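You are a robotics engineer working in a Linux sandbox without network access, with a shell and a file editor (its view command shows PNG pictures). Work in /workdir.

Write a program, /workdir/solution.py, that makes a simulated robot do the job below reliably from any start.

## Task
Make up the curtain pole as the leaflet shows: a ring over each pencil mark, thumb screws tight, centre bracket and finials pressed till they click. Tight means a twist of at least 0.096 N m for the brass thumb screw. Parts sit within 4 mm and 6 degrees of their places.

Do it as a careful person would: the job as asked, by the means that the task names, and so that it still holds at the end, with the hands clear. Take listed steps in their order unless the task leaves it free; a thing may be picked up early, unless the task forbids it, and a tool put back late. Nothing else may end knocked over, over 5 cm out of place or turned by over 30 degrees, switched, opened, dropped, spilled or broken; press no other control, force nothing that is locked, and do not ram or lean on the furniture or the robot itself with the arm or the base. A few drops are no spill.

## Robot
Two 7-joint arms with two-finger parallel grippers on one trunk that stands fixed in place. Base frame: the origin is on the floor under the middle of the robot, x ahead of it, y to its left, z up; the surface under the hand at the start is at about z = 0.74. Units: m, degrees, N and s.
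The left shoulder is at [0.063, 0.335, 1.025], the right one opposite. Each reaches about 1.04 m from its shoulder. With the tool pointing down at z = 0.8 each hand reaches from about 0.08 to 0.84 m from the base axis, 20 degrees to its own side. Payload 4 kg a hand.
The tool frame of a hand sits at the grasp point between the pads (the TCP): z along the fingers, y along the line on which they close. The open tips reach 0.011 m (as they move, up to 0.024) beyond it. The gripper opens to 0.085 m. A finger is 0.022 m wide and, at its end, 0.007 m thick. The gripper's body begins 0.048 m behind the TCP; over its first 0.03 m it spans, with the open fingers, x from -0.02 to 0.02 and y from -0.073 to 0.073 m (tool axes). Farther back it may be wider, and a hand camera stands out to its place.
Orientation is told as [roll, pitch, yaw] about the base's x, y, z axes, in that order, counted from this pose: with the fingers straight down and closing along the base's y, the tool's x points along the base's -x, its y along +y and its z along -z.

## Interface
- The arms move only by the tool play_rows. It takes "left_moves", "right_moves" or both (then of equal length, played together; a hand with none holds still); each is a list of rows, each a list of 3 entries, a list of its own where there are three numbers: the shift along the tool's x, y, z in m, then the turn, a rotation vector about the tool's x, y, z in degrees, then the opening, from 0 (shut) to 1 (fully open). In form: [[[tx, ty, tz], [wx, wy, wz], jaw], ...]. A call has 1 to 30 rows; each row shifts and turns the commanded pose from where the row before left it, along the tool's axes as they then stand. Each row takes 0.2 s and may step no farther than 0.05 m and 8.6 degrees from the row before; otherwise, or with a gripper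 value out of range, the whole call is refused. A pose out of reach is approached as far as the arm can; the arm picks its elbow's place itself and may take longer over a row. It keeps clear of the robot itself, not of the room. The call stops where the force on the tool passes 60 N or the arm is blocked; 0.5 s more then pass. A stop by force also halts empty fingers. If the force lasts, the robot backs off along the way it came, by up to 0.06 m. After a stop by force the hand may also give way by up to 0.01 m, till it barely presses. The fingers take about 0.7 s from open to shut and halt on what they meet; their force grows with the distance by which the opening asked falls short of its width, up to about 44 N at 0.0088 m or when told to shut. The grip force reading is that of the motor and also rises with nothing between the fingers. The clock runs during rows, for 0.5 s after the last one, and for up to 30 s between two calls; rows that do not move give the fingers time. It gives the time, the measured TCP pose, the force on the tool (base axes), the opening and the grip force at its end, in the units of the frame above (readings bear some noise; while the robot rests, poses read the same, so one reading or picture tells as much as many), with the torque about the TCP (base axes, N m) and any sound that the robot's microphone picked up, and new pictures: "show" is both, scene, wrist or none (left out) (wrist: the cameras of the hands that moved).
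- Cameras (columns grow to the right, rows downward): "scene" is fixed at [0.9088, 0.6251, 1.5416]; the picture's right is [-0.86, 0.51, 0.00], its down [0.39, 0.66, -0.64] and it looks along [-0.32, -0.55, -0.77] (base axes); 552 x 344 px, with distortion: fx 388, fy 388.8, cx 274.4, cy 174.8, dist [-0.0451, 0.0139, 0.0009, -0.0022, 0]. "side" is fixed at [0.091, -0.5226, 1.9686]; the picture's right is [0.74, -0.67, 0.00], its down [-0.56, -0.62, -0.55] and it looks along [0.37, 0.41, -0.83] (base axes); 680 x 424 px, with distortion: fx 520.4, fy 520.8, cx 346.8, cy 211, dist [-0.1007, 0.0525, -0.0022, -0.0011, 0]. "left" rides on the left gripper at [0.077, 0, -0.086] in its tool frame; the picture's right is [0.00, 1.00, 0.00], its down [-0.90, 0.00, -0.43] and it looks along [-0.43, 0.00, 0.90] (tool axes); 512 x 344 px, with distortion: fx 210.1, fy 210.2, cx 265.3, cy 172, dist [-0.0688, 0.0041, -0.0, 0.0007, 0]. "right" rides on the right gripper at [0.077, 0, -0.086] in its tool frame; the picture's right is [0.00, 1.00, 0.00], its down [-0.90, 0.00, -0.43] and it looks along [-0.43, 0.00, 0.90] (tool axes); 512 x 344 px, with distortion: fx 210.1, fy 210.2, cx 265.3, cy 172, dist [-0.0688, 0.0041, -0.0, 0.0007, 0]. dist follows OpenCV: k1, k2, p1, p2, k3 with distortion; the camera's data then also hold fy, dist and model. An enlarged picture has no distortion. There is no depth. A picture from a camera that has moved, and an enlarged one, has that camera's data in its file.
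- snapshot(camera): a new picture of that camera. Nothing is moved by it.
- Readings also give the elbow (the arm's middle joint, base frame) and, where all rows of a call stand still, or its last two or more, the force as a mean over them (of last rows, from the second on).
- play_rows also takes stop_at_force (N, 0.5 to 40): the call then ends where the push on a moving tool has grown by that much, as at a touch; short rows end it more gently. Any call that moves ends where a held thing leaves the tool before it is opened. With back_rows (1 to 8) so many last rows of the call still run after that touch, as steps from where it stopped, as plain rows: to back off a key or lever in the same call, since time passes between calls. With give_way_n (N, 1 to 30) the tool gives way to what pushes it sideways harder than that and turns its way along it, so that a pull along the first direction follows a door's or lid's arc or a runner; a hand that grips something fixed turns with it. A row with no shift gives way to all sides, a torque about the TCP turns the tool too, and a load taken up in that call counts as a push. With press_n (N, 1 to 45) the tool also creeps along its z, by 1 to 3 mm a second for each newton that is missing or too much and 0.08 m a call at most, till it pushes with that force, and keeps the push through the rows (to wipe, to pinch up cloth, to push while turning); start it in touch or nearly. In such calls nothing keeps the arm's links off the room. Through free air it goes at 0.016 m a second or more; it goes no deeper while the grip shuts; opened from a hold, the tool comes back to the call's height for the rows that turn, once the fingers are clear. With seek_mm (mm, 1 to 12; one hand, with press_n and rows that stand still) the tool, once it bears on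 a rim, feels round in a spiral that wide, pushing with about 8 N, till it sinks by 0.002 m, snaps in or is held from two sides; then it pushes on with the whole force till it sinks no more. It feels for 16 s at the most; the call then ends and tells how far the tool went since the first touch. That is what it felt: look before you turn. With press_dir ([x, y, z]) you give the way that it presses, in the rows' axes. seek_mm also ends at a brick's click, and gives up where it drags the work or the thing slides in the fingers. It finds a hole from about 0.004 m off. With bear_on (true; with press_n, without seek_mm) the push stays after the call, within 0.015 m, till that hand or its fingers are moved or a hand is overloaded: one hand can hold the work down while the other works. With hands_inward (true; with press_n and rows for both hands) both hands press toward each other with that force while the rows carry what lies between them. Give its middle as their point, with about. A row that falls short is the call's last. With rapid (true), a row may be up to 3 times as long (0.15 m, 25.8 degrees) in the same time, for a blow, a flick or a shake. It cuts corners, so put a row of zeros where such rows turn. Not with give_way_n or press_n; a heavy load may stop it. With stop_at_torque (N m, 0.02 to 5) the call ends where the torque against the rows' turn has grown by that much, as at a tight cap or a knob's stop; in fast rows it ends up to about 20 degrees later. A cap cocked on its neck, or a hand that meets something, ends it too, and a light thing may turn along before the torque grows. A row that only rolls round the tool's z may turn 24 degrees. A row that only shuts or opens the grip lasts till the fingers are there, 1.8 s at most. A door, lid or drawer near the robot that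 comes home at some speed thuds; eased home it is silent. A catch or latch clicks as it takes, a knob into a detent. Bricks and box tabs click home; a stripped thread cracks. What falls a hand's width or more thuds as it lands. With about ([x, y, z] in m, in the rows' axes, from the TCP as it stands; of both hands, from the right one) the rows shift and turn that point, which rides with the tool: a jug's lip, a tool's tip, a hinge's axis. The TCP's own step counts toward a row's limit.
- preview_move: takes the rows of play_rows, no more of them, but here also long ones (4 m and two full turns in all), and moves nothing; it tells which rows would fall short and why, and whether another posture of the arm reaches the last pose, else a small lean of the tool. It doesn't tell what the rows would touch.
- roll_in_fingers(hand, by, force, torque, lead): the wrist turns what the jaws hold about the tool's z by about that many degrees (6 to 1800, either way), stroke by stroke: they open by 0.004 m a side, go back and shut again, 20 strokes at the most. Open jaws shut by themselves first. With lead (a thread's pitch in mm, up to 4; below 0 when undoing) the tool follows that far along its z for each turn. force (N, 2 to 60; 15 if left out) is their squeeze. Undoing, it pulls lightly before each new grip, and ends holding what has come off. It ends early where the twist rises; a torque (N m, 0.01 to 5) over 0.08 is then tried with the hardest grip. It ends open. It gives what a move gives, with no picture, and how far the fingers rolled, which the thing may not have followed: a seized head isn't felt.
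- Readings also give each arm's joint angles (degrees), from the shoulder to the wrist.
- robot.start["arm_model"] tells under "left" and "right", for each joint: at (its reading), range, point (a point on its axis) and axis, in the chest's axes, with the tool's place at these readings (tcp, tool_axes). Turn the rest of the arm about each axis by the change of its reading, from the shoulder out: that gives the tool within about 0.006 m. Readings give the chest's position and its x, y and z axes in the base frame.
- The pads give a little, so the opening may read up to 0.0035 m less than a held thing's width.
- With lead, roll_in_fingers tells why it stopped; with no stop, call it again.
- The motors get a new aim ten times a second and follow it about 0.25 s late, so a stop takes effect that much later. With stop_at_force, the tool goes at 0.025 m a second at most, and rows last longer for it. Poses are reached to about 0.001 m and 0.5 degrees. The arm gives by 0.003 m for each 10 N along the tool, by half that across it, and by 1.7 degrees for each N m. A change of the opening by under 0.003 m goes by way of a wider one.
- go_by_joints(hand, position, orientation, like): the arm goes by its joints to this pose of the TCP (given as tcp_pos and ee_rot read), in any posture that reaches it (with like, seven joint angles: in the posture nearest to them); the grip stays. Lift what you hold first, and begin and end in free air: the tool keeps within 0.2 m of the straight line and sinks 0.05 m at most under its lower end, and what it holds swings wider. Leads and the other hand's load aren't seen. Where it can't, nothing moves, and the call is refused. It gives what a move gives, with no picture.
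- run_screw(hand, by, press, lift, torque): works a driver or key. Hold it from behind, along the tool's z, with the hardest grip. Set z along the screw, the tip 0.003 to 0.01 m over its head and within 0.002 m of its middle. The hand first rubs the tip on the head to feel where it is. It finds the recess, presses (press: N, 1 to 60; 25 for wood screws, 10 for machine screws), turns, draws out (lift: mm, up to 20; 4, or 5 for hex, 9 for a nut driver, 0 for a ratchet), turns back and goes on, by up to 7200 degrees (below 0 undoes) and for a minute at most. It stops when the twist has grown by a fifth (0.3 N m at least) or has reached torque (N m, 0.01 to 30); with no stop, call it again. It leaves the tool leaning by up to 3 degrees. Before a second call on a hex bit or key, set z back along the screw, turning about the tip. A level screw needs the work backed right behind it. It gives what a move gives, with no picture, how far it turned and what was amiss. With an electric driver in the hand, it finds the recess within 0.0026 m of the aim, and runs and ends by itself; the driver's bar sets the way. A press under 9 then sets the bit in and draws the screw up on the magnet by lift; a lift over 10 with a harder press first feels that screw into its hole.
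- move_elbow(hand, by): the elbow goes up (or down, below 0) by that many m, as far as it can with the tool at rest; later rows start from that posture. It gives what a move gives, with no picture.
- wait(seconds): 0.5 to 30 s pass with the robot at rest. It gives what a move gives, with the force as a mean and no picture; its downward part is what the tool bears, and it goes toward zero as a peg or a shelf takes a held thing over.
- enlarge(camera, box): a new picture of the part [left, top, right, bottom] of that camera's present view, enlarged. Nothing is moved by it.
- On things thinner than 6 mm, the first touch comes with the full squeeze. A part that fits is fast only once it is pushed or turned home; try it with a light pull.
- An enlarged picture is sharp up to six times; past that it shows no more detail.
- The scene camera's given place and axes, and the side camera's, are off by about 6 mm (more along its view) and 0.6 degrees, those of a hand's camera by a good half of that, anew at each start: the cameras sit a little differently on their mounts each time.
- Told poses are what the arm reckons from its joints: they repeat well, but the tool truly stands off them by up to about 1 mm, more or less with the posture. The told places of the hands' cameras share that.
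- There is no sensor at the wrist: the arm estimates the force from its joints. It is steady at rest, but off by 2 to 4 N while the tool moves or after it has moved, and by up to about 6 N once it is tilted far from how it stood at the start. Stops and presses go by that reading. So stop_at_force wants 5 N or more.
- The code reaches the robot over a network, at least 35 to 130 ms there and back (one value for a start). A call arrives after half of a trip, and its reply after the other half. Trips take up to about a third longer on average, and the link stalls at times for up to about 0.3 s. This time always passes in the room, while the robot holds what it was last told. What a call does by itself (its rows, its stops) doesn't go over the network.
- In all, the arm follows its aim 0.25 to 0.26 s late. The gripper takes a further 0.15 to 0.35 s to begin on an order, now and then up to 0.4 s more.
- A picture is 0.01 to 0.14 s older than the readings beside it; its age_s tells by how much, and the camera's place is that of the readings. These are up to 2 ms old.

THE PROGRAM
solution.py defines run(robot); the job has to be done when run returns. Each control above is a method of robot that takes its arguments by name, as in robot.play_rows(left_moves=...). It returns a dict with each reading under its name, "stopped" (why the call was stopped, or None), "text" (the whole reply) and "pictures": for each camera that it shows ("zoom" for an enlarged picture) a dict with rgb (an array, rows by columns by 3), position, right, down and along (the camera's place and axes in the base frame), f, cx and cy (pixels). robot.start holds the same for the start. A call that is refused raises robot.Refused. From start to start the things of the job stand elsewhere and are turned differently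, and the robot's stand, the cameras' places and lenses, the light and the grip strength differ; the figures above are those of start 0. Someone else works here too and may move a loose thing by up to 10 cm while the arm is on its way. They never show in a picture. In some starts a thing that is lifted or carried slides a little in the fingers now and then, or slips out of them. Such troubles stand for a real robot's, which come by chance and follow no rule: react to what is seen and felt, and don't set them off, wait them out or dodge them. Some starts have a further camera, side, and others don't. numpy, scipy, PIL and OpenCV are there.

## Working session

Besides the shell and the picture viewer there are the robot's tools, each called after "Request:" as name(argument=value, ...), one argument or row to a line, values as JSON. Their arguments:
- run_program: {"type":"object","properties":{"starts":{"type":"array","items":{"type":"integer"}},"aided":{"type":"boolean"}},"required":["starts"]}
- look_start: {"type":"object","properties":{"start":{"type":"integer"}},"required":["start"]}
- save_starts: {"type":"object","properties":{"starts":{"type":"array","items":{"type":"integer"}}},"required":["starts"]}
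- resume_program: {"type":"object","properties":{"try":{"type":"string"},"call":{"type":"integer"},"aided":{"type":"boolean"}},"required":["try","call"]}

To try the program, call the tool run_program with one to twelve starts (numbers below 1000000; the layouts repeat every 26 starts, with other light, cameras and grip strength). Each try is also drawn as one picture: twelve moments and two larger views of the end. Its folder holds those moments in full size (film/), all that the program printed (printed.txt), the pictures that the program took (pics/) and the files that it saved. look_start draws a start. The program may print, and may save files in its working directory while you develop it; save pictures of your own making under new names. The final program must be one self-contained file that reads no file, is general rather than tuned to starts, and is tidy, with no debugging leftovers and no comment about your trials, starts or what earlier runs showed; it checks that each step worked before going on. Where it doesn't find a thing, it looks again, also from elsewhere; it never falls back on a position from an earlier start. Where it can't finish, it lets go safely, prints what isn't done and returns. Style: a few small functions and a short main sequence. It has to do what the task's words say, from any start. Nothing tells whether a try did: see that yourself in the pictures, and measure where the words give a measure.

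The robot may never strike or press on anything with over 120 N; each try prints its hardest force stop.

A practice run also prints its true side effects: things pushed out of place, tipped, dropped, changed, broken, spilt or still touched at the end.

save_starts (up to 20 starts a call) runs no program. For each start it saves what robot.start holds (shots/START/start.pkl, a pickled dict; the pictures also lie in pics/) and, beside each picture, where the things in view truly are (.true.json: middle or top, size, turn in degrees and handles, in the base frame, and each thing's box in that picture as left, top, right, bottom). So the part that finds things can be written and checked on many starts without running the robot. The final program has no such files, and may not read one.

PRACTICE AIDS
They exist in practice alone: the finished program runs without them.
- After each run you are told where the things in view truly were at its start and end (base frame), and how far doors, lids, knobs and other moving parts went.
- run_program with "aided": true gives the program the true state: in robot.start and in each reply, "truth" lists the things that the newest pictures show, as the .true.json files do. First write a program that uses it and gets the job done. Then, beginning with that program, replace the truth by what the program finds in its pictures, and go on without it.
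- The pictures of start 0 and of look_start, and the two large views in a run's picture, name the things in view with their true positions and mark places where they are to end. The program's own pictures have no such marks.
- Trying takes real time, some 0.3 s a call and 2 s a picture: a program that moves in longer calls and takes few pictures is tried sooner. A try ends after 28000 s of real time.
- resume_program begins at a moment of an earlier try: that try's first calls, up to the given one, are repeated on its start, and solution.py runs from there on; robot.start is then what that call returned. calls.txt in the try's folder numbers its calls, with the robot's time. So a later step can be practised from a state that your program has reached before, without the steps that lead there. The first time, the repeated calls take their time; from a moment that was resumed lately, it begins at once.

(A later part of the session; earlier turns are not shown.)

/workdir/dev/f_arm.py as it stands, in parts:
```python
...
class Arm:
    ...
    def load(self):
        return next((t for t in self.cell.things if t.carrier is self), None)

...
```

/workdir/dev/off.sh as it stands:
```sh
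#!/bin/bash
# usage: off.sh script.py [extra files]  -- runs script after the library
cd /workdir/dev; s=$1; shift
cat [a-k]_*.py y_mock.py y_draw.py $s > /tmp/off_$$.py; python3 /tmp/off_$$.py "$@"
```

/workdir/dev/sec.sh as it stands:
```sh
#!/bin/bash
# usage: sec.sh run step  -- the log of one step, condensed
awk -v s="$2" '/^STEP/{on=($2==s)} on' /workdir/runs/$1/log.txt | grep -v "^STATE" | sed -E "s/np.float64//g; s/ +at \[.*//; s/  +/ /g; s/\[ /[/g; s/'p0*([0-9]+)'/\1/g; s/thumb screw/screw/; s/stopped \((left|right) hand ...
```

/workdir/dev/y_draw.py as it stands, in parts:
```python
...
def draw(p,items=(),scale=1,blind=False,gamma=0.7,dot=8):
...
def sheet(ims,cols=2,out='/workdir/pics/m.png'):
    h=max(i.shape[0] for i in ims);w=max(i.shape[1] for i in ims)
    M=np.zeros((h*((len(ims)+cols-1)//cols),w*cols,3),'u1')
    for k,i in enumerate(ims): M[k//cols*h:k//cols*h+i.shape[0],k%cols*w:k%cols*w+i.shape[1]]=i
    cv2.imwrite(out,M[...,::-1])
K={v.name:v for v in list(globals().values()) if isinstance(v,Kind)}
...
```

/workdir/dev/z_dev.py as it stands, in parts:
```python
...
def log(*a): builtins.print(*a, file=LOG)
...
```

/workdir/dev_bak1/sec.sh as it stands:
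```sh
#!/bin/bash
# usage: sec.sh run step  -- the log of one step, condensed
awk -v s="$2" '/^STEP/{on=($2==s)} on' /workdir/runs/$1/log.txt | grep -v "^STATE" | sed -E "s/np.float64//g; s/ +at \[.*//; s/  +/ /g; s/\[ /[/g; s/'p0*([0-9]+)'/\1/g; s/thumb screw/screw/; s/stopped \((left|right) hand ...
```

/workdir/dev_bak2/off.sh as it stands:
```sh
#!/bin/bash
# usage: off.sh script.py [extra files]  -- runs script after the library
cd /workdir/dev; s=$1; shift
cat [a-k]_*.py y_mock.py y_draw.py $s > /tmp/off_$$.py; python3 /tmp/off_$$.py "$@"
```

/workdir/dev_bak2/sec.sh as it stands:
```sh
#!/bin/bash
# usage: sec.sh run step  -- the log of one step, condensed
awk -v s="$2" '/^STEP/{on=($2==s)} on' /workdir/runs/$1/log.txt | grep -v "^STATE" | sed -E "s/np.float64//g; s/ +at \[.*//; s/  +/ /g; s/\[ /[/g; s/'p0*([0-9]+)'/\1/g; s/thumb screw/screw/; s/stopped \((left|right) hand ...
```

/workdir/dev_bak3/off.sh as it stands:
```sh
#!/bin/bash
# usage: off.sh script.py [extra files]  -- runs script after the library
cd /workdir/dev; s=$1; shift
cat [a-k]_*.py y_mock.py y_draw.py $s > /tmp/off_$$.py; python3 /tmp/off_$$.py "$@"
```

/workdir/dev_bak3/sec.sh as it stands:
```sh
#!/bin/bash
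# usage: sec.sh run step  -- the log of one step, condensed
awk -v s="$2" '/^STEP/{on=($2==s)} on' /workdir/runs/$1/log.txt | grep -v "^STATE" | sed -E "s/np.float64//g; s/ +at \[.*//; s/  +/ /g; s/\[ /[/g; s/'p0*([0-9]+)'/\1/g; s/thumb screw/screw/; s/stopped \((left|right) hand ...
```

```bash
cd /workdir/dev; for r in 238 257 245 252; do echo == $r; grep -E "^TROUBLE|REFUSED|RELAY|^END" ../runs/035_start$r/log.txt | cut -c1-260; done; ./sec.sh 035_start252 8 | grep -v "fit \|askew" | head -40 | cut -c1-220
```

```text
== 238
END real 2135 calls 1238 pics 385
== 257
TROUBLE left thumb screw the thumb screw is not between the fingers ['fit_screw:1896', 'start_screw:1801', 'fetch:1536', 'carry:1465', 'grasp:1430', 'close_on:1418']
  PLAN thumb screw left grip 5 31.7 RELAY
TROUBLE right thumb screw stopped (left hand): the held thing left the tool; the commanded pose is now the measured one ['fit_screw:1896', 'start_screw:1801', 'fetch:1536', 'carry:1468', 'travel:792', '<genexpr>:792']
  PLAN thumb screw left grip 5 31.8 RELAY
  PLAN ring left grip 4 24.1 RELAY
END real 2388 calls 1257 pics 397
== 245
  REFUSED go_by_joints right [0.59  0.408 0.99 ] [  -0.   45. -135.] [ 50.  67. -43.  26.  58.  52. -28.] from [47.6, 77.1, -37.6, 32.5, 64.0, 37.0, -37.8] it found no way there; nothing moved
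END real 2181 calls 1255 pics 380
== 252
  PLAN end bracket left grip 0 27.8 RELAY
TROUBLE left ring 2 the left arm has no clear way ['hang_ring:1943', 'confirm:1726', '<lambda>:1943', 'shift_ring:1930', 'grasp:1429']
TROUBLE left ring 2 the left arm has no clear way ['hang_ring:1943', 'confirm:1726', '<lambda>:1943', 'shift_ring:1930', 'grasp:1429']
TROUBLE left ring 2 the left arm has no clear way ['hang_ring:1943', 'confirm:1726', '<lambda>:1943', 'shift_ring:1930', 'grasp:1429']
TROUBLE left ring 2 the left arm has no clear way ['hang_ring:1943', 'confirm:1726', '<lambda>:1943', 'shift_ring:1930', 'grasp:1429']
TROUBLE left ring 2 the left arm has no clear way ['hang_ring:1943', 'confirm:1726', '<lambda>:1943', 'shift_ring:1930', 'grasp:1429']
END real 2484 calls 1443 pics 451
STEP 8 left ring 2
 PLAN ring left grip 3 3.3 direct
 #595 1077.0 go r0 [0.5997 -0.3797 1.0404] [-0.1 22.1 179.9] F [0.8 -0.9 -0.7] g 0.0129 0.1 [-37, 24, -44, 89, 21, 52, -11] 
 #596 1083.1 go l0 [0.5343 0.1836 0.8599] [0.0 30.1 -178.1] F [0.1 0.8 -0.3] g 0.0129 0.1 [-1, 33, -36, 121, 88, 32, -106] 
 #597 1084.5 pl l1 [0.5343 0.1836 0.8599] [0.0 30.0 -178.1] F [0.26 0.87 -0.28] g 0.05 0.1 
 #599 1085.8 pl l1 [0.5343 0.1837 0.8599] [0.0 30.0 -178.1] F [0.18 0.92 -0.44] g 0.0189 0.1 
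 #600 1087.2 pl l4 [0.5693 0.1838 0.7992] [-0.7 29.8 -178.4] F [-0.1 -0.4 0.9] g 0.0189 0.0 
 #602 1088.2 pl l1 [0.569 0.1845 0.7998] [0.0 30.1 -178.6] F [0.1 0.0 1.0] g 0.0189 0.0 
 #603 1089.0 pl l1 [0.5687 0.1846 0.7993] [0.0 30.1 -178.6] F [0.2 0.0 1.0] g 0.0189 0.0 
 #604 1090.2 pl l1 [0.5679 0.1847 0.7993] [0.0 30.1 -178.6] F [0.16 -0.2 1.13] g 0.0048 19.8 
 #606 1091.7 pl l4 [0.5682 0.1851 0.8587] [0.0 30.1 -178.5] F [-0.6 -0.7 -0.4] g 0.0048 19.0 
 #607 1096.3 go l0 [0.832 0.112 0.8799] [-0.2 30.3 165.4] F [-0.5 0.3 -1.7] g 0.0048 19.4 [4, 61, -33, 53, 41, 45, -23] 
 seam 0.0 0.43
 #611 1098.2 pl l2 [0.8303 0.1125 0.839] [0.4 30.3 166.3] F [-0.1 -0.5 0.1] g 0.0048 19.3 
 #612 1100.5 pl l9 [0.7957 -0.0143 0.8448] [0.2 30.2 166.2] F [-0.4 2.0 -0.5] g 0.0048 19.0 
 seam 0.0 0.43
 #616 1102.0 pl l2 [0.7966 -0.0146 0.8378] [0.3 30.2 166.2] F [-0.8 2.1 0.0] g 0.0048 19.9 
 READY [-0.78 0.36 -0.52] [-0.1 0.3 0.2] -2.5
 #617 1102.8 pl l1 [0.7977 -0.0146 0.8383] [0.4 30.7 165.8] F [-0.8 1.9 -0.9] g 0.0048 19.5 
 READY [0.46 0.34 0.28] [-0.1 -0.2 -0.3] 1.4
 #618 1103.5 pl l1 [0.7973 -0.0158 0.8382] [-0.2 30.8 166.0] F [-0.9 1.4 -0.5] g 0.0048 19.4 
 READY [0.4 -0.44 0.24] [0.4 -0.3 0.2] 1.1
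 #619 1105.0 pl l1 [0.7973 -0.0157 0.8383] [-0.2 30.8 166.0] F [-0.95 1.44 -0.33] g 0.0129 0.0 
 #620 1106.4 pl l3 [0.7676 -0.008 0.8896] [-0.2 30.8 166.0] F [-0.3 0.6 -0.4] g 0.0129 0.0 
 #621 1111.2 go l0 [0.7505 -0.0026 0.8892] [-0.1 54.8 165.6] F [-1.1 1.0 -0.7] g 0.0129 0.1 [14, 52, -29, 90, 122, 33, -118] 
 seam 9.0 0.32
 PLACE ring True [-1. -1.1 -0.1] [-0.5 9. 0.2]
 #624 1117.4 go l0 [0.776 -0.0102 0.9064] [0.5 20.8 166.0] F [0.0 -0.6 0.3] g 0.0129 0.1 [22, 64, -22, 32, 26, 66, -21] 
 #625 1118.7 pl l1 [0.7763 -0.0095 0.9065] [0.5 20.8 165.9] F [-0.2 -0.79 -0.13] g 0.05 0.0 
 #627 1120.3 pl l1 [0.7763 -0.0095 0.9065] [0.5 20.8 165.9] F [-0.21 -0.8 -0.5] g 0.0189 0.1 
 #628 1121.7 pl l4 [0.7997 -0.0164 0.8408] [0.5 20.8 165.9] F [1.2 -1.2 -0.6] g 0.0189 0.0 
 #630 1122.6 pl l1 [0.7989 -0.0157 0.841] [0.4 20.8 165.9] F [1.1 -0.9 -1.0] g 0.0189 0.0 
 #631 1123.8 pl l1 [0.799 -0.0156 0.8412] [0.4 20.8 165.9] F [1.23 -0.91 -1.16] g 0.0048 19.2 
 #633 1124.9 pl l2 [0.7972 -0.0147 0.8388] [0.5 29.7 167.0] F [0.6 -1.3 -0.8] g 0.0048 19.3 
 #634 1125.7 pl l1 [0.7972 -0.0151 0.8389] [0.5 29.6 167.0] F [0.5 -1.6 -0.5] g 0.0048 19.7 
 seam 0.0 0.52
 #638 1127.0 pl l1 [0.7974 -0.0153 0.8376] [0.5 29.6 167.0] F [0.2 -1.4 -0.6] g 0.0048 18.6 
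 READY [-0.19 -0.21 -0.09] [-0. 0.2 -0. ] -0.5
 #639 1128.2 pl l1 [0.7974 -0.0153 0.8376] [0.5 29.6 167.0] F [0.16 -1.28 -0.65] g 0.0129 0.1 
 #640 1129.5 pl l3 [0.7684 -0.0077 0.8895] [0.5 29.6 167.0] F [-0.1 0.1 0.9] g 0.0129 0.0 
```

```bash
cd /workdir/dev; ./sec.sh 035_start252 8 | grep -v "fit \|askew" | sed -n 41,62p | cut -c1-200; echo ...; ./sec.sh 035_start252 8 | grep -E "PLACE|READY|TRUE|TROUBLE" | cut -c1-100 | tail -22; cat > /tmp/rr.py <<'E'
import re,sys,ast
# per ring release: last READY roll, next PLACE roll, 
for run in sys.argv[1:]:
    out=[];step=None;ready=None;n=0
    for l in open(f'/workdir/runs/{run}/log.txt'):
        if l.startswith('STEP'): step=int(l.split()[1])
        if 'READY' in l: ready=l.split()[-1]; n+=1; rz=re.findall(r'\[(.*?)\]',l)[0].split()
        if 'PLACE ring' in l:
            r=re.findall(r'\[(.*?)\]',l); roll=r[1].split()[1]; e=r[0].split()
            out.append(f'{step}:'+(f'[{n}x r{ready} z{rz[2]}]' if ready else '')+f'{roll}(y{e[1]})'); ready=None;n=0
    print(run,' '.join(out))
    last=[l for l in open(f'/workdir/runs/{run}/log.txt') if 'TRUE batten' in l][-1]
    print('   final',[(m[1][1],m[2],m[3]) for m in sorted(ast.literal_eval(last[last.index('[('):]),key=lambda m:m[1][1]) if 'ring' in m[0]])
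E
python3 /tmp/rr.py 035_start238 035_start257 035_start245 035_start252
```

```text
 #641 1135.0 go l0 [0.7512 -0.0026 0.8889] [0.3 55.0 165.7] F [-0.8 0.6 -0.9] g 0.0129 0.1 [14, 53, -29, 90, 124, 33, -119] 
 seam 6.000000000000001 0.34
 PLACE ring True [-0.5 -0.4 -0.1] [0. 6. 0.2]
 #644 1141.0 go l0 [0.7723 -0.0084 0.9032] [-0.2 24.1 165.5] F [1.2 1.0 -0.9] g 0.0129 0.1 [20, 60, -24, 42, 32, 58, -26] 
 #645 1142.4 pl l1 [0.7723 -0.0085 0.9033] [-0.2 24.1 165.5] F [1.32 1.06 -0.95] g 0.05 0.1 
 #647 1143.9 pl l1 [0.7723 -0.0085 0.9033] [-0.2 24.1 165.5] F [1.37 1.07 -0.81] g 0.0189 0.0 
 #648 1145.3 pl l4 [0.7999 -0.0159 0.84] [0.2 23.8 165.8] F [0.1 1.1 -0.1] g 0.0189 0.0 
 #650 1146.2 pl l1 [0.7997 -0.0154 0.8391] [0.2 23.8 165.2] F [0.1 1.0 -0.7] g 0.0189 0.1 
 #651 1147.4 pl l1 [0.7998 -0.0153 0.8393] [0.2 23.8 165.3] F [-0.01 0.88 -0.57] g 0.0048 19.9 
 #653 1148.5 pl l1 [0.7988 -0.015 0.8393] [-1.0 30.0 164.3] F [0.6 0.2 0.0] g 0.0048 19.6 
 #654 1149.3 pl l1 [0.7992 -0.015 0.8388] [-1.0 29.9 164.3] F [0.6 0.5 0.1] g 0.0048 20.0 
 seam 0.5 0.49
 #658 1150.6 pl l1 [0.7991 -0.0148 0.8374] [-1.0 30.5 164.3] F [0.6 0.6 1.0] g 0.0048 19.5 
 READY [0.13 -0.07 0.38] [0.1 -0.1 -0.1] 0.4
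 #659 1151.8 pl l1 [0.7991 -0.0148 0.8373] [-1.0 30.4 164.3] F [0.71 0.84 0.7] g 0.0129 0.1 
 #660 1153.1 pl l3 [0.7699 -0.0069 0.8888] [-1.0 30.5 164.3] F [0.8 -0.1 -0.6] g 0.0129 0.1 
 #661 1158.2 go l0 [0.7506 -0.0016 0.8893] [-0.1 54.8 165.5] F [0.9 0.9 -1.0] g 0.0129 0.0 [15, 52, -28, 90, 123, 33, -118] 
 seam 6.5 0.32
 PLACE ring True [-0.7 -0.3 -0.1] [0.2 6.5 -0.1]
 TRUE batten [0.804, -0.128, 0.758] -104.0 [('f pole', [1.3, 110.6, 87.0], 87.0, 92), ('f pole', [-3.5, -110.1, 87.0], -83.0, 92), ('n ring', [-0.2, 108.2, 76.0], 0.0, 6), ('n ring', [-0.7, 64.8, 78.0
...
 READY [-0.78 0.36 -0.52] [-0.1 0.3 0.2] -2.5
 READY [0.46 0.34 0.28] [-0.1 -0.2 -0.3] 1.4
 READY [0.4 -0.44 0.24] [0.4 -0.3 0.2] 1.1
 PLACE ring True [-1. -1.1 -0.1] [-0.5 9. 0.2]
 READY [-0.19 -0.21 -0.09] [-0. 0.2 -0. ] -0.5
 PLACE ring True [-0.5 -0.4 -0.1] [0. 6. 0.2]
 READY [0.13 -0.07 0.38] [0.1 -0.1 -0.1] 0.4
 PLACE ring True [-0.7 -0.3 -0.1] [0.2 6.5 -0.1]
 TRUE batten [0.804, -0.128, 0.758] -104.0 [('f pole', [1.3, 110.6, 87.0], 87.0, 92), ('f pole', [-3
035_start238 7:[1x r1.2 z0.26]9.(y0.) 7:[1x r1.2 z-0.39]9.(y-0.2) 7:[1x r0.6 z-0.03]8.5(y0.3) 8:[1x r1.0 z0.29]8.5(y0.4) 8:[3x r1.0 z0.48]-3.(y-0.2) 9:[3x r0.2 z0.29]4.5(y0.1) 10:[1x r0.7 z0.42]8.5(y-0.) 10:[1x r0.1 z-0.25]6.(y-0.3) 10:[1x r0.7 z-0.81]4.(y-0.1) 11:[5x r0.6 z-0.01]5.5(y0.2) 11:[1x r1.2 z0.33]14.(y-0.3) 11:[2x r-0.7 z-0.12]5.(y-0.2) 12:[1x r-0.5 z0.15]5.(y-0.1) 12:[1x r1.2 z0.18]10.5(y-0.7) 12:[1x r0.3 z0.89]6.(y-0.9) 22:8.(y-0.2) 22:[1x r-0.3 z0.14]6.(y0.3) 22:[1x r0.9 z0.28]7.5(y0.3) 23:-3.(y-0.8) 24:5.(y-0.8) 24:[1x r-0.9 z0.33]5.5(y-0.) 24:[1x r0.0 z-0.16]8.(y0.) 25:5.(y0.1) 25:[5x r0.2 z0.03]4.5(y-0.1) 26:4.5(y0.8) 27:5.5(y-0.1) 27:[1x r0.9 z0.75]7.5(y0.2) 27:[5x r0.2 z-0.24]12.(y-0.1)
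   final [(-152.0, -1.0, 13), (-107.0, -1.0, 5), (-64.0, 0.0, 5), (65.1, 0.0, 8), (108.0, 1.0, 3), (152.1, 0.0, 9)]
035_start257 7:[1x r0.1 z0.51]-0.(y-0.1) 8:[2x r0.8 z-0.14]6.(y-0.) 8:[1x r0.9 z0.16]7.5(y-0.2) 8:[1x r0.0 z0.32]6.(y0.) 9:[1x r-0.9 z0.28]1.(y-0.3) 10:[2x r-1.2 z0.09]0.5(y0.2) 11:[1x r-0.0 z-0.5]1.5(y-0.3) 12:[1x r-0.3 z0.33]-1.(y0.2) 22:0.(y-0.8) 23:5.5(y-0.7) 23:[1x r0.6 z-0.37]6.(y0.2) 23:[1x r0.7 z0.37]6.(y-0.) 24:1.(y-1.) 25:0.5(y1.1) 26:2.(y0.3) 27:0.5(y1.)
   final [(-151.0, 0.0, 0), (-107.0, -1.0, 2), (-63.0, -2.0, 0), (63.0, 1.0, 1), (108.0, 0.0, 6), (151.0, 2.0, 1)]
035_start245 7:[1x r-0.0 z-0.19]8.(y-0.1) 7:[1x r0.7 z-0.01]9.5(y-0.6) 7:[1x r0.2 z0.]8.5(y-0.5) 8:[1x r1.2 z-0.46]8.5(y0.7) 8:[1x r-0.9 z-0.14]9.(y-0.6) 8:[2x r-0.4 z-0.52]6.(y0.1) 9:[1x r-0.2 z-0.19]5.(y-0.4) 9:[1x r0.7 z-0.09]10.5(y0.1) 9:[3x r0.6 z0.41]10.5(y0.4) 10:[6x r-1.1 z-0.27]-0.(y0.4) 11:[1x r-0.7 z-0.17]4.(y-0.2) 12:[1x r0.6 z-0.43]-0.5(y0.3) 22:8.(y-1.) 22:[1x r0.1 z0.47]9.5(y-0.7) 22:[1x r-0.7 z-0.09]9.5(y-0.2) 23:6.(y-0.9) 23:[3x r-0.6 z-0.15]9.(y0.2) 23:[1x r0.4 z0.24]9.5(y-0.3) 24:13.(y-0.5) 24:[1x r0.6 z-0.05]3.5(y-0.) 25:0.5(y1.3) 26:7.(y0.6) 26:[1x r-0.5 z-0.58]11.(y-0.4) 26:[2x r-1.0 z0.09]8.(y0.6) 27:6.(y1.) 27:[1x r0.9 z0.16]9.(y0.4) 27:[4x r-1.0 z-0.47]11.(y-0.)
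   final [(-151.6, 0.0, 11), (-107.5, 0.0, 8), (-62.8, 1.0, 1), (64.0, 1.0, 9), (107.4, 0.0, 10), (152.3, 0.0, 4)]
035_start252 7:[1x r-0.8 z0.01]7.5(y-0.) 7:[1x r0.1 z0.05]8.5(y-1.) 7:[6x r-1.6 z0.29]7.5(y0.5) 8:[3x r1.1 z0.24]9.(y-1.1) 8:[1x r-0.5 z-0.09]6.(y-0.4) 8:[1x r0.4 z0.38]6.5(y-0.3) 9:[1x r-0.2 z-0.35]6.5(y-0.7) 9:[1x r-0.0 z0.13]6.(y0.2) 9:[1x r-0.1 z-0.02]10.5(y0.3) 10:[1x r-0.5 z0.22]5.(y-1.) 10:[1x r-0.9 z0.55]8.(y-0.3) 10:[1x r0.7 z0.26]8.5(y-0.8) 11:[1x r-0.0 z-0.4]1.5(y-0.7) 12:[1x r-0.5 z-0.39]0.(y-0.3) 22:6.5(y-0.2) 22:[1x r-1.1 z-0.27]5.(y-0.2) 22:[1x r0.0 z0.05]6.(y-0.2) 23:5.(y-0.9) 23:[1x r0.2 z0.18]10.(y0.1) 23:10.(y0.1) 23:10.(y-0.) 23:10.(y0.1) 23:10.(y0.1) 23:10.5(y0.1) 23:[1x r-0.4 z0.24]-7.(y-0.1) 23:[1x r-0.6 z0.2]7.5(y-0.4) 24:-0.(y-0.3) 25:8.(y-0.) 25:[1x r-0.9 z0.07]4.(y-0.7) 26:2.5(y0.2) 27:1.(y0.5)
   final [(-151.6, 1.0, 1), (-107.2, 2.0, 2), (-65.0, -1.0, 4), (63.5, 0.0, 6), (107.9, 0.0, 9), (152.1, 0.0, 10)]
```

```bash
cd /workdir/dev; for r in 238 257 245 252; do for s in 7 8 9 10 11 12; do ./sec.sh 035_start$r $s | grep -E "PLAN" | tail -1 | awk '{printf "%s%s ", substr($3,1,1),$5}'; done; echo; done; ./sec.sh 035_start245 7 | grep -E "fit|READY|PLACE" | head -16 | cut -c1-120;  ./sec.sh 035_start245 12 | grep -E "fit|READY|PLACE" | head -16 | cut -c1-120
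```

```text
l4 l4 l4 r3 r2 r0 
l3 l4 l4 r3 r2 r4 
l4 l4 l4 r4 r3 r3 
l3 l3 l4 r4 r3 r3 
 fit ring [516] d=[-0.57 0.57 -0.14] r=[0.67 0.15 -0.33] q=0.91 n=190
 fit ring [519] d=[-0.29 0.16 -0.17] r=[-0.54 -0.14 -0.51] q=0.89 n=149
 fit ring [522] d=[-0.5 -0.28 -0.03] r=[-0.13 0.03 -0.61] q=0.98 n=104
 fit ring [526] d=[0.43 0.05 0.1 ] r=[-0.44 0.04 -0.2 ] q=0.98 n=140
 fit ring [526] d=[0.52 0.06 0.25] r=[-0.69 -0.43 -0.36] q=0.99 n=144
 fit batten [527] d=[0.8 0.16 0.18] r=[-0. -0. -0.03] q=0.93 n=535
 fit batten [527] d=[-4.18 0.17 0.18] r=[-0. -0. -0.04] q=0.96 n=535
 fit batten [527] d=[-3.49 0.15 0.06] r=[-0. -0. -0.13] q=0.30 n=487
 fit batten [527] d=[0.78 -0.34 0.16] r=[-0. 0. 0.01] q=0.67 n=470
 fit batten [527] d=[0.8 0.12 0.16] r=[-0. 0. -0.01] q=0.66 n=478
 fit batten [527] d=[0.78 0.17 0.15] r=[-0. 0. 0.02] q=0.65 n=468
 fit batten [527] d=[0.81 1.55 0.16] r=[-0. 0. -0.03] q=0.55 n=558
 fit batten [527] d=[0.79 -1.19 0.16] r=[-0. 0. 0.01] q=0.59 n=517
 fit batten [527] d=[0.84 0.18 0.17] r=[-0. 0. -0.05] q=0.54 n=529
 fit half pole [528] d=[0.08 -0.01 0.05] r=[0.05 -0. -1.51] q=1.00 n=122
 fit ring [531] d=[-0.1 -0. 0.23] r=[0.14 -0.07 0.04] q=0.87 n=118
 fit ring [786] d=[0.08 0.08 -0.11] r=[-0.2 0.12 -0.03] q=0.87 n=197
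 fit ring [789] d=[0.81 0.06 -0.12] r=[-0.66 -0.09 -1.09] q=0.98 n=224
 fit ring [793] d=[-0.53 -0.25 -0.2 ] r=[-0.33 0.06 0.62] q=0.98 n=167
 fit ring [798] d=[0.09 -0.28 0.19] r=[0.14 -0.02 0.14] q=1.00 n=182
 fit ring [798] d=[0.01 -0.31 0.49] r=[0.22 -0.13 0.25] q=1.00 n=183
 fit batten [799] d=[0.07 0.18 -0.03] r=[-0. 0. -0.01] q=0.94 n=476
 fit batten [799] d=[-4.91 0.2 -0.04] r=[-0. 0. 0.] q=0.90 n=476
 fit batten [799] d=[5.05 0.18 -0.03] r=[-0. 0. -0.02] q=0.90 n=476
 fit batten [799] d=[0.07 -0.24 0.01] r=[-0. 0. -0.] q=0.63 n=433
 fit batten [799] d=[0.09 0. 0. ] r=[-0. 0. 0.01] q=0.64 n=415
 fit batten [799] d=[0.07 -0.36 0.01] r=[-0. 0. -0.] q=0.55 n=489
 fit batten [799] d=[0.09 -0.08 -0.01] r=[-0. 0. 0.01] q=0.62 n=412
 fit batten [799] d=[0.06 -0.16 0.01] r=[-0. 0. -0.01] q=0.53 n=488
 fit batten [799] d=[0.08 1.56 -0. ] r=[-0. 0. 0.] q=0.59 n=416
 fit half pole [800] d=[-0.03 -0.02 -0.01] r=[-0.02 -0. -0.06] q=1.00 n=111
 fit ring [803] d=[-0.09 0.06 0.01] r=[0.13 0.06 0.08] q=0.99 n=161
```

```bash
cd /workdir/dev; ./sec.sh 035_start245 7 | grep -E "fit (ring|half)|READY|PLACE|#" | sed -n 14,32p | cut -c1-130; ./sec.sh 035_start245 12 | grep -E "fit (ring|half)|READY|PLACE|#" | sed -n 14,34p | cut -c1-130; cat > /tmp/v2.txt <<'E'
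import glob,os
run='/workdir/runs/'+sys.argv[1]
fits=pickle.load(open(run+'/fits.pkl','rb'))
ims=[]
for n in sys.argv[2:]:
    p=load(f'{run}/p{int(n):04d}.pkl'); p.name=p.name[:-4]
    mine=[(k,T) for ps,k,T0,T in fits if p.name in ps]
    ims.append(draw(p,[(K[mine[0][0]].layers,mine[0][1])],scale=1.5,dot=14))
sheet(ims,2,'/workdir/pics/m2.png')
E
./off.sh /tmp/v2.txt 035_start245 531 533 803 805
```

```text
 fit ring [526] d=[0.52 0.06 0.25] r=[-0.69 -0.43 -0.36] q=0.99 n=144
 fit half pole [528] d=[0.08 -0.01 0.05] r=[0.05 -0. -1.51] q=1.00 n=122
 #529 969.4 pl l2 [0.6793 0.2006 0.8422] [-0.9 17.9 -165.9] F [0.9 -0.6 -0.7] g 0.0048 24.8 
 #530 972.3 pl l12 [0.7157 0.0285 0.8499] [-0.9 17.9 -166.0] F [-1.2 1.2 -2.5] g 0.0048 25.6 
 fit ring [531] d=[-0.1 -0. 0.23] r=[0.14 -0.07 0.04] q=0.87 n=118
 fit ring [531] d=[-0.03 -0.04 0.32] r=[0.39 -0.92 0.14] q=0.90 n=114
 fit half pole [533] d=[0.12 0.84 0.04] r=[0.1 -0. 0.04] q=0.97 n=131
 #534 973.6 pl l2 [0.7155 0.0287 0.8426] [-0.9 17.9 -166.0] F [-0.2 0.4 0.8] g 0.0048 25.0 
 READY [0.02 0.17 -0.19] [0.2 -0.1 0. ] -0.0
 #535 974.9 pl l1 [0.7155 0.0288 0.843] [-0.9 17.9 -166.0] F [0.15 0.27 0.17] g 0.0128 0.1 
 #536 976.2 pl l3 [0.6975 0.0225 0.9003] [-0.9 17.9 -166.0] F [0.3 0.8 0.6] g 0.0128 0.0 
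 #537 980.3 go l0 [0.6645 0.0165 0.8887] [0.1 54.9 -166.3] F [0.2 0.7 -2.2] g 0.0128 0.1 [32, 51, -24, 91, 96, 60, -128] 
 fit ring [539] d=[-0.83 -0.1 -0.18] r=[0.1 -0. 0.17] q=1.00 n=203
 PLACE ring True [-1.2 -0.1 -0.1] [0.1 8. 0.2]
 #540 985.3 go l0 [0.7051 0.0265 0.9138] [-0.1 10.1 -166.5] F [0.7 -0.5 -0.8] g 0.0128 0.1 [22, 60, -22, 36, 27, 80, -49] 
 #541 986.6 pl l1 [0.7051 0.0264 0.9139] [-0.1 10.1 -166.5] F [0.38 -0.15 -0.82] g 0.0499 0.0 
 fit ring [542] d=[-0.93 -0.24 0.03] r=[0.32 -0.01 -0.32] q=0.99 n=208
 #543 987.9 pl l1 [0.7051 0.0265 0.9138] [-0.1 10.1 -166.5] F [-0.14 0.22 -0.49] g 0.0187 0.0 
 #544 989.2 pl l4 [0.7162 0.0295 0.845] [-0.3 9.9 -167.0] F [-0.3 -1.2 0.4] g 0.0187 0.1 
 #795 1264.5 go r0 [0.7438 0.0507 0.9537] [4.9 30.0 -159.7] F [-0.2 -1.9 0.3] g 0.0048 24.8 [23, 55, -30, 50, 45, 57, -34] 
 #796 1266.8 go r0 [0.7635 -0.2669 0.9902] [-0.1 30.2 -166.6] F [0.9 0.2 -0.6] g 0.0048 25.1 [-12, 41, -29, 71, 21, 43, -4] 
 #797 1268.1 go r0 [0.7839 -0.2666 0.8792] [0.3 30.2 -166.3] F [-0.6 -2.1 1.3] g 0.0048 25.3 [-10, 49, -24, 74, 24, 30, -6] 
 fit ring [798] d=[0.09 -0.28 0.19] r=[0.14 -0.02 0.14] q=1.00 n=182
 fit ring [798] d=[0.01 -0.31 0.49] r=[0.22 -0.13 0.25] q=1.00 n=183
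 fit half pole [800] d=[-0.03 -0.02 -0.01] r=[-0.02 -0. -0.06] q=1.00 n=111
 #801 1269.8 pl r2 [0.7839 -0.2661 0.84] [0.3 30.3 -166.8] F [-0.6 -2.3 -1.2] g 0.0048 25.7 
 #802 1271.5 pl r6 [0.7625 -0.1808 0.8433] [0.4 30.2 -166.9] F [-0.4 -1.5 -0.7] g 0.0048 25.5 
 fit ring [803] d=[-0.09 0.06 0.01] r=[0.13 0.06 0.08] q=0.99 n=161
 fit ring [803] d=[-0.54 0.06 0.27] r=[0.28 1.78 0.13] q=1.00 n=166
 fit half pole [805] d=[-0. -0.04 -0.04] r=[-0.03 -0. -0.08] q=0.96 n=98
 fit half pole [805] d=[0.08 -0.07 -0.05] r=[-0.05 -0. -1.21] q=0.97 n=98
 fit half pole [805] d=[-0.08 -0.08 -0.03] r=[-0.02 0. 1.06] q=0.96 n=98
 fit half pole [805] d=[0.04 0.11 -0. ] r=[-0. -0. -0.68] q=0.20 n=122
 fit half pole [805] d=[-0.03 -0.01 -0. ] r=[-0. 0. 0.16] q=0.08 n=85
 #806 1272.9 pl r2 [0.7626 -0.181 0.8356] [0.3 30.3 -166.9] F [0.6 -1.4 -0.6] g 0.0048 24.5 
 READY [0.07 -0.16 -0.43] [-0.1 0.3 0. ] 0.6
 #807 1274.3 pl r1 [0.7627 -0.181 0.8355] [-0.1 30.6 -167.1] F [0.64 -1.72 -0.32] g 0.0128 0.1 
 #808 1275.5 pl r3 [0.7328 -0.1877 0.8868] [-0.1 30.7 -167.1] F [0.7 -2.0 0.2] g 0.0128 0.1 
 #809 1279.9 go r0 [0.6947 -0.2561 0.8237] [11.5 30.0 -164.4] F [-0.1 -1.0 -0.9] g 0.0128 0.2 [-9, 48, -33, 98, 84, 31, -68] 
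 #810 1283.6 go r0 [0.7144 -0.1929 0.889] [0.0 54.7 -166.8] F [0.2 -2.5 -0.1] g 0.0128 0.0 [-23, 56, -55, 111, 141, 42, -113] 
```

View /workdir/pics/m2.png

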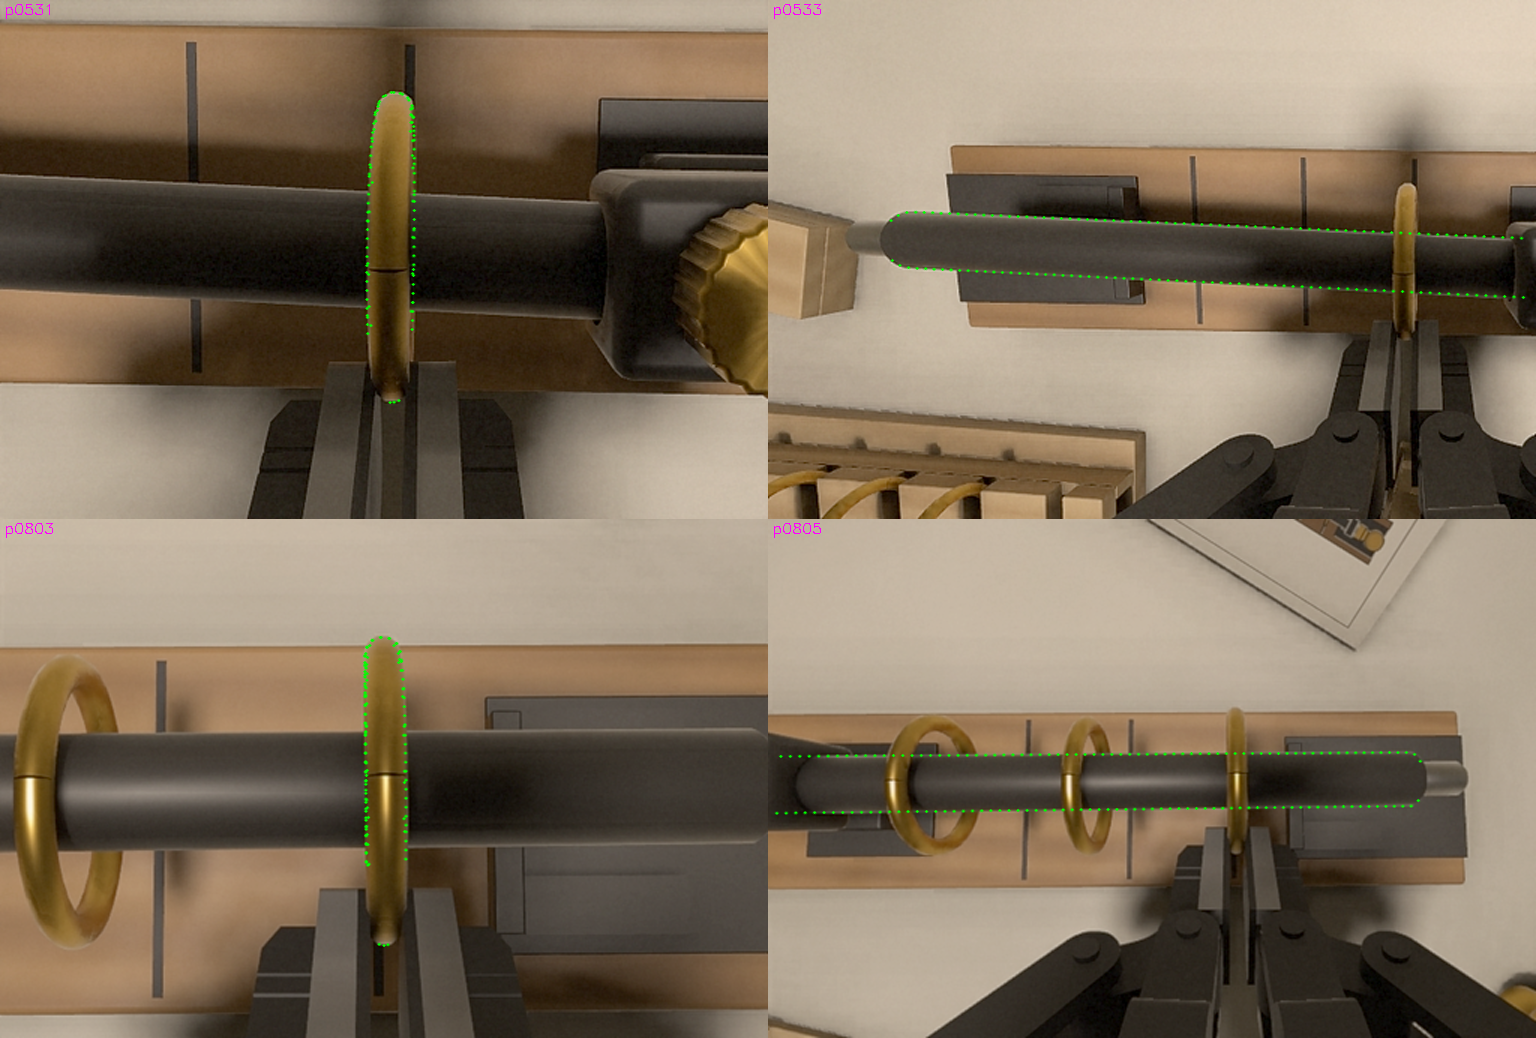

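```bash
cd /workdir/dev; cat > /tmp/jerk.py <<'E'
import re,sys,ast
for run in sys.argv[1:]:
    prev=None; call=''; step=0
    for l in open(f'/workdir/runs/{run}/log.txt'):
        if l.startswith('STEP'): step=int(l.split()[1])
        if l.startswith('  #'): call=re.sub(r' +',' ',l.strip())[:150]
        if 'TRUE batten' in l and 12<=step<=16:
            r=[m[3] for m in sorted(ast.literal_eval(l[l.index('[('):]),key=lambda m:m[1][1]) if 'ring' in m[0]]
            if prev and len(r)==len(prev) and max(abs(a-b) for a,b in zip(r,prev))>=2: print(run,step,prev,r,call)
            prev=r
E
python3 /tmp/jerk.py 035_start238 035_start257 035_start245 035_start252; ./sec.sh 035_start245 14 | grep "#" | sed -n 14,40p | cut -c1-140
```

```text
035_start245 13 [1, 3, 1, 9, 6, 11] [1, 3, 1, 9, 7, 13] #844 1344.3 pl r4 [0.728 0.0572 0.8371] [-54.9 1.6 102.1] F [-0.02 -2.79 0.24] g 0.0161 3.3
035_start245 14 [1, 3, 1, 9, 7, 13] [7, 8, 0, 9, 7, 13] #909 1419.0 pl l1 [0.7657 -0.1134 0.8328] [70.0 2.2 -76.1] F [-0.13 -1.29 -0.32] g 0.0156 28.2
 #897 1405.0 pl l1 [0.6003 0.3802 1.0398] [-0.1 21.8 179.9] F [-1.73 -0.56 -1.07] g 0.0304 0.1 
 #899 1410.1 go l0 [0.7107 0.2109 0.9736] [-11.9 -31.6 55.7] F [-0.3 -0.3 -2.3] g 0.0304 0.0 [6, 42, -31, 73, 58, 64, 75] 
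 #901 1415.1 go l0 [0.6906 -0.1281 0.9892] [70.0 2.2 -76.2] F [-0.6 0.4 -1.7] g 0.0304 0.1 [48, 61, -21, 59, 95, 75, 159] 
 #903 1416.5 go l0 [0.7105 -0.1287 0.8527] [70.1 2.1 -76.2] F [-2.0 -0.4 -1.7] g 0.0304 0.1 [52, 73, -8, 56, 92, 66, 148] 
 #907 1417.9 pl l3 [0.766 -0.1132 0.8332] [70.0 2.2 -76.1] F [-0.7 -1.7 0.5] g 0.0304 0.1 
 #909 1419.0 pl l1 [0.7657 -0.1134 0.8328] [70.0 2.2 -76.1] F [-0.13 -1.29 -0.32] g 0.0156 28.2 
 #911 1420.6 pl l1 [0.7655 -0.1133 0.8344] [69.9 0.4 -76.6] F [-0.1 -1.9 -2.2] g 0.0156 27.7 
 #915 1421.7 pl r2 [0.805 -0.2725 0.8049] [-0.3 61.9 -167.2] F [0.1 -3.1 0.3] g 0.0141 28.1 
 #917 1422.5 pl r1 [0.8012 -0.2563 0.806] [-0.3 61.9 -167.2] F [0.1 -3.5 -0.5] g 0.0141 27.6 
 #921 1423.5 pl r1 [0.8014 -0.2564 0.8056] [0.4 61.5 -167.0] F [0.5 -2.5 -1.2] g 0.0141 28.0 
 #923 1425.3 pl r5 {'stop_at_force': 6} [0.8019 -0.2565 0.802] [0.2 62.0 -167.2] F [-0.2 -3.0 1.2] g 0.0141 27.6 stopped in row 5 (right han
 #925 1428.1 pl r11 {'stop_at_force': 10} [0.7926 -0.218 0.8021] [0.3 61.7 -167.5] F [0.6 -8.6 0.0] g 0.0141 27.7 
 #928 1430.6 pl l1 [0.7655 -0.1135 0.8344] [70.0 0.4 -76.6] F [-0.04 -1.46 -1.59] g 0.0297 0.0 
 #930 1431.8 pl l3 [0.7102 -0.1269 0.8546] [70.0 0.4 -76.7] F [-0.6 -0.5 -0.8] g 0.0297 0.0 
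 #932 1433.7 pl r1 [0.7926 -0.2179 0.8021] [0.4 61.7 -167.4] F [0.33 -4.49 0.06] g 0.0224 0.0 
 #933 1435.0 pl r3 [0.7408 -0.2288 0.8308] [-0.3 61.4 -168.0] F [0.1 -2.3 -0.3] g 0.0224 0.0 
 #934 1436.4 go l0 [0.6903 -0.1262 0.9902] [69.9 0.4 -76.7] F [-1.1 -1.0 -2.3] g 0.0297 0.1 [52, 58, -10, 62, 88, 68, 156] 
 #935 1444.5 go l0 [0.5999 0.38 1.0399] [-0.1 21.9 179.8] F [-0.5 -0.3 -3.4] g 0.0297 0.1 [-5, 18, 2, 90, -4, 50, 9] 
 #936 1446.5 go r0 [0.7251 -0.2332 0.8891] [-0.3 55.0 -167.1] F [0.3 -2.1 -1.0] g 0.0224 0.2 [-33, 62, -64, 110, 140, 42, -102] 
```

```bash
cd /workdir/dev; ./sec.sh 035_start252 23 | grep -v "fit \|askew" | grep -B8 -m1 TROUBLE | cut -c1-170; ./sec.sh 035_start257 5 | grep -B14 -m1 TROUBLE | cut -c1-170;  ./sec.sh 035_start257 6 | grep -B16 -m1 TROUBLE | cut -c1-170; grep CLOSER ../runs/035_start*/log.txt | grep -v pole | cut -c9-120 | head -40
```

```text
 #1169 1814.3 pl l3 [0.7689 -0.0072 0.8931] [0.3 30.7 167.0] F [0.2 1.2 -0.8] g 0.0129 0.1 
 #1170 1819.0 go l0 [0.7515 -0.0027 0.8899] [0.1 54.7 165.5] F [-0.6 1.7 0.4] g 0.0129 0.0 [9, 56, -38, 89, 122, 38, -112] 
 seam 10.0 0.23
 PLACE ring True [-1.5 0.1 -0.3] [0.1 10. -0.1]
 #1173 1822.0 pl l8 [0.745 -0.0065 0.9905] [-0.1 37.4 165.3] F [-0.5 1.5 0.8] g 0.0129 0.0 
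 #1174 1823.3 pl l3 [0.7415 -0.0081 0.9948] [-0.1 28.7 165.2] F [0.8 1.0 -0.8] g 0.0129 0.0 
 #1175 1824.5 pl l2 [0.7395 -0.0089 0.9982] [-0.2 24.4 165.1] F [0.7 1.2 -0.5] g 0.0129 0.0 
 #1176 1826.2 pl l2 [0.7395 -0.0091 0.998] [0.1 22.1 165.7] F [1.2 0.6 -0.8] g 0.0129 0.0 
TROUBLE left ring 2 the left arm has no clear way ['hang_ring:1943', 'confirm:1726', '<lambda>:1943', 'shift_ring:1930', 'grasp:1429']
STEP 5 left screw
 PLAN screw right grip 0 0.1 direct
 #183 371.5 go r0 [0.7302 -0.0983 0.8575] [11.2 26.8 -146.9] F [1.0 0.6 -2.9] g 0.0236 0.0 [-1, 56, -46, 78, 69, 45, -36] 
 #184 376.5 go r0 [0.6847 0.108 0.9901] [-0.1 44.8 -105.0] F [2.4 3.0 -1.5] g 0.0236 0.0 [3, 56, -49, 59, 8, 44, 48] 
 #185 378.0 go r0 [0.7043 0.1076 0.8255] [-0.1 45.2 -105.0] F [2.4 2.4 -2.5] g 0.0236 0.0 [4, 70, -44, 62, 3, 30, 60] 
 #186 379.2 pl r1 [0.7043 0.108 0.8258] [-0.2 45.0 -105.0] F [2.35 3.9 -1.28] g 0.0503 0.1 
 fit screw [187] d=[1.2 -0.28 0.01] r=[-0. 0. 0.1] q=0.96 n=105
 #188 380.5 pl r1 [0.7042 0.108 0.8257] [-0.2 45.0 -105.0] F [2.96 3.73 -1.35] g 0.0344 0.1 
 #189 382.1 pl r4 [0.7179 0.1551 0.7761] [-0.2 44.9 -105.0] F [2.9 3.8 -2.6] g 0.0344 0.0 
 fit screw [190] d=[0. -0. 0.] r=[-0. 0. -0.] q=0.00 n=142
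TROUBLE left screw the thumb screw is not between the fingers ['fit_screw:1896', 'start_screw:1801', 'fetch:1536', 'carry:1465', 'grasp:1430', 'close_on:1418']
STEP 6 right screw
 PLAN screw left grip 5 31.7 RELAY
 #459 892.2 go l0 [0.763 0.0847 0.8547] [-43.5 0.0 105.6] F [0.6 3.7 -1.3] g 0.0283 0.0 [20, 56, -22, 75, 80, 47, -11] 
 #460 898.0 go l0 [0.7269 0.1689 0.8294] [-0.4 -30.0 27.7] F [0.3 3.0 -1.6] g 0.0283 0.1 [11, 54, -24, 76, 61, 49, 89] 
 #461 899.2 pl l1 [0.7269 0.1686 0.8287] [0.1 -29.7 27.5] F [0.99 3.34 -1.11] g 0.0503 0.0 
 fit screw [462] d=[0.51 -0.65 0.03] r=[-0. 0. 0.17] q=0.94 n=113
 #463 900.5 pl l1 [0.7269 0.1686 0.8288] [0.1 -29.7 27.5] F [1.15 3.3 -0.91] g 0.0344 0.1 
 #464 902.0 pl l4 [0.7585 0.1844 0.7685] [-0.1 -29.8 27.8] F [0.0 3.2 -1.0] g 0.0344 0.1 
 fit screw [465] d=[-0.13 0.22 0.05] r=[0. -0. -1.45] q=0.95 n=157
 #466 903.1 pl l1 [0.7587 0.184 0.7686] [0.2 -30.3 27.0] F [0.8 2.9 -2.0] g 0.0344 0.0 
 #467 903.9 pl l1 [0.7581 0.1853 0.7685] [-0.1 -29.9 26.7] F [-0.1 3.0 -1.5] g 0.0344 0.0 
 #468 905.3 pl l1 [0.7581 0.1854 0.7688] [-0.1 -29.9 26.7] F [-0.84 4.05 -1.46] g 0.0196 36.2 
 fit screw [469] d=[-0.04 0.63 0.01] r=[0. -0. 0.52] q=0.97 n=92
 #470 906.9 pl l4 [0.7579 0.1849 0.8282] [-0.1 -29.8 26.7] F [1.1 4.0 -2.0] g 0.0196 35.5 
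 #471 909.6 go l0 [0.7443 0.1687 0.8345] [-1.5 -20.6 59.2] F [-1.1 2.9 -1.3] g 0.0 26.1 [14, 64, -25, 46, 45, 74, 83]  the held thing left the tool; the commanded pose is
TROUBLE right screw  the held thing left the tool; the commanded pose is now the measured one ['fit_screw:1896', 'start_screw:1801', 'fetch:1536', 'carry:1468', 'travel:7
035_start238/log.txt:    CLOSER centre bracket [ 0.5677 -0.1515  0.781 ] [-0.66  0.75  0.  ] [ 0. -0.  1.]
035_start238/log.txt:    CLOSER thumb screw [0.7084 0.5318 0.751 ] [ 0.  1. -0.] [0. 0. 1.]
035_start238/log.txt:    CLOSER thumb screw [0.6164 0.4847 0.751 ] [-0.  1. -0.] [0. 0. 1.]
035_start245/log.txt:    CLOSER centre bracket [ 0.5653 -0.4254  0.7809] [-0.2   0.98  0.  ] [0. 0. 1.]
035_start245/log.txt:    CLOSER thumb screw [0.617  0.4142 0.751 ] [-0.  1. -0.] [0. 0. 1.]
035_start245/log.txt:    CLOSER thumb screw [0.5412 0.073  0.751 ] [ 0.  1. -0.] [-0.  0.  1.]
035_start252/log.txt:    CLOSER centre bracket [ 0.5465 -0.4692  0.7809] [-0.23  0.97 -0.  ] [0. 0. 1.]
035_start252/log.txt:    CLOSER thumb screw [0.5208 0.2572 0.751 ] [-0.  1.  0.] [-0. -0.  1.]
035_start252/log.txt:    CLOSER thumb screw [ 0.6811 -0.0274  0.7509] [0.01 1.   0.  ] [ 0. -0.  1.]
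035_start257/log.txt:    CLOSER thumb screw [0.8229 0.3071 0.751 ] [-0.  1. -0.] [-0.  0.  1.]
035_start257/log.txt:    CLOSER thumb screw [0.7197 0.1648 0.751 ] [ 0.  1. -0.] [0. 0. 1.]
035_start257/log.txt:    CLOSER ring [0.6391 0.3566 0.7779] [-0.19 -0.98 -0.  ] [-0. -0.  1.]
035_start257/log.txt:    CLOSER ring [0.6322 0.3233 0.778 ] [-0.2  -0.98 -0.  ] [-0. -0.  1.]
035_start257/log.txt:    CLOSER ring [0.6257 0.2893 0.7779] [-0.2  -0.98 -0.  ] [-0. -0.  1.]
035_start257/log.txt:    CLOSER ring [0.6195 0.2563 0.778 ] [-0.21 -0.98 -0.  ] [-0. -0.  1.]
035_start257/log.txt:    CLOSER ring [0.6135 0.2228 0.7779] [-0.2  -0.98 -0.  ] [-0. -0.  1.]
035_start257/log.txt:    CLOSER ring [0.6067 0.1895 0.778 ] [-0.2  -0.98 -0.  ] [-0. -0.  1.]
035_start257/log.txt:    CLOSER end bracket [ 0.7282 -0.332   0.7796] [-0.31  0.95 -0.  ] [0. 0. 1.]
035_start257/log.txt:    CLOSER end bracket [ 0.6464 -0.3616  0.7796] [-1.   -0.09 -0.  ] [-0. -0.  1.]
035_start257/log.txt:    CLOSER finial [ 0.6292 -0.2738  0.7645] [-0.  1.  0.] [ 0. -0.  1.]
035_start257/log.txt:    CLOSER finial [ 0.6928 -0.1609  0.7646] [0. 1. 0.] [ 0. -0.  1.]
035_start257/log.txt:    CLOSER thumb screw [0.8229 0.3068 0.751 ] [-0.  1. -0.] [0. 0. 1.]
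035_start257/log.txt:    CLOSER thumb screw [0.7699 0.1909 0.7499] [-0.46  0.89 -0.  ] [ 0.89  0.46 -0.  ]
035_start257/log.txt:    CLOSER ring [0.6384 0.3566 0.7781] [-0.19 -0.98 -0.  ] [-0. -0.  1.]
035_start257/log.txt:    CLOSER ring [0.6324 0.3232 0.7779] [-0.2  -0.98 -0.  ] [-0. -0.  1.]
035_start257/log.txt:    CLOSER ring [0.6257 0.2892 0.778 ] [-0.21 -0.98 -0.  ] [-0.  0.  1.]
035_start257/log.txt:    CLOSER ring [0.6197 0.2564 0.778 ] [-0.21 -0.98 -0.  ] [-0. -0.  1.]
035_start257/log.txt:    CLOSER ring [0.6132 0.2228 0.7781] [-0.21 -0.98 -0.  ] [-0. -0.  1.]
035_start257/log.txt:    CLOSER ring [0.6067 0.1895 0.778 ] [-0.2  -0.98 -0.  ] [-0. -0.  1.]
035_start257/log.txt:    CLOSER end bracket [ 0.7278 -0.3319  0.7794] [-0.31  0.95  0.  ] [ 0. -0.  1.]
035_start257/log.txt:    CLOSER end bracket [ 0.6461 -0.3614  0.7797] [-1.   -0.09  0.  ] [ 0. -0.  1.]
035_start257/log.txt:    CLOSER finial [ 0.6293 -0.2734  0.7646] [ 0.  1. -0.] [0. 0. 1.]
035_start257/log.txt:    CLOSER finial [ 0.6929 -0.1607  0.7646] [0.01 1.   0.  ] [ 0. -0.  1.]
035_start257/log.txt:    CLOSER thumb screw [0.7646 0.187  0.7499] [-0.6  0.8  0. ] [ 0.8  0.6 -0. ]
```

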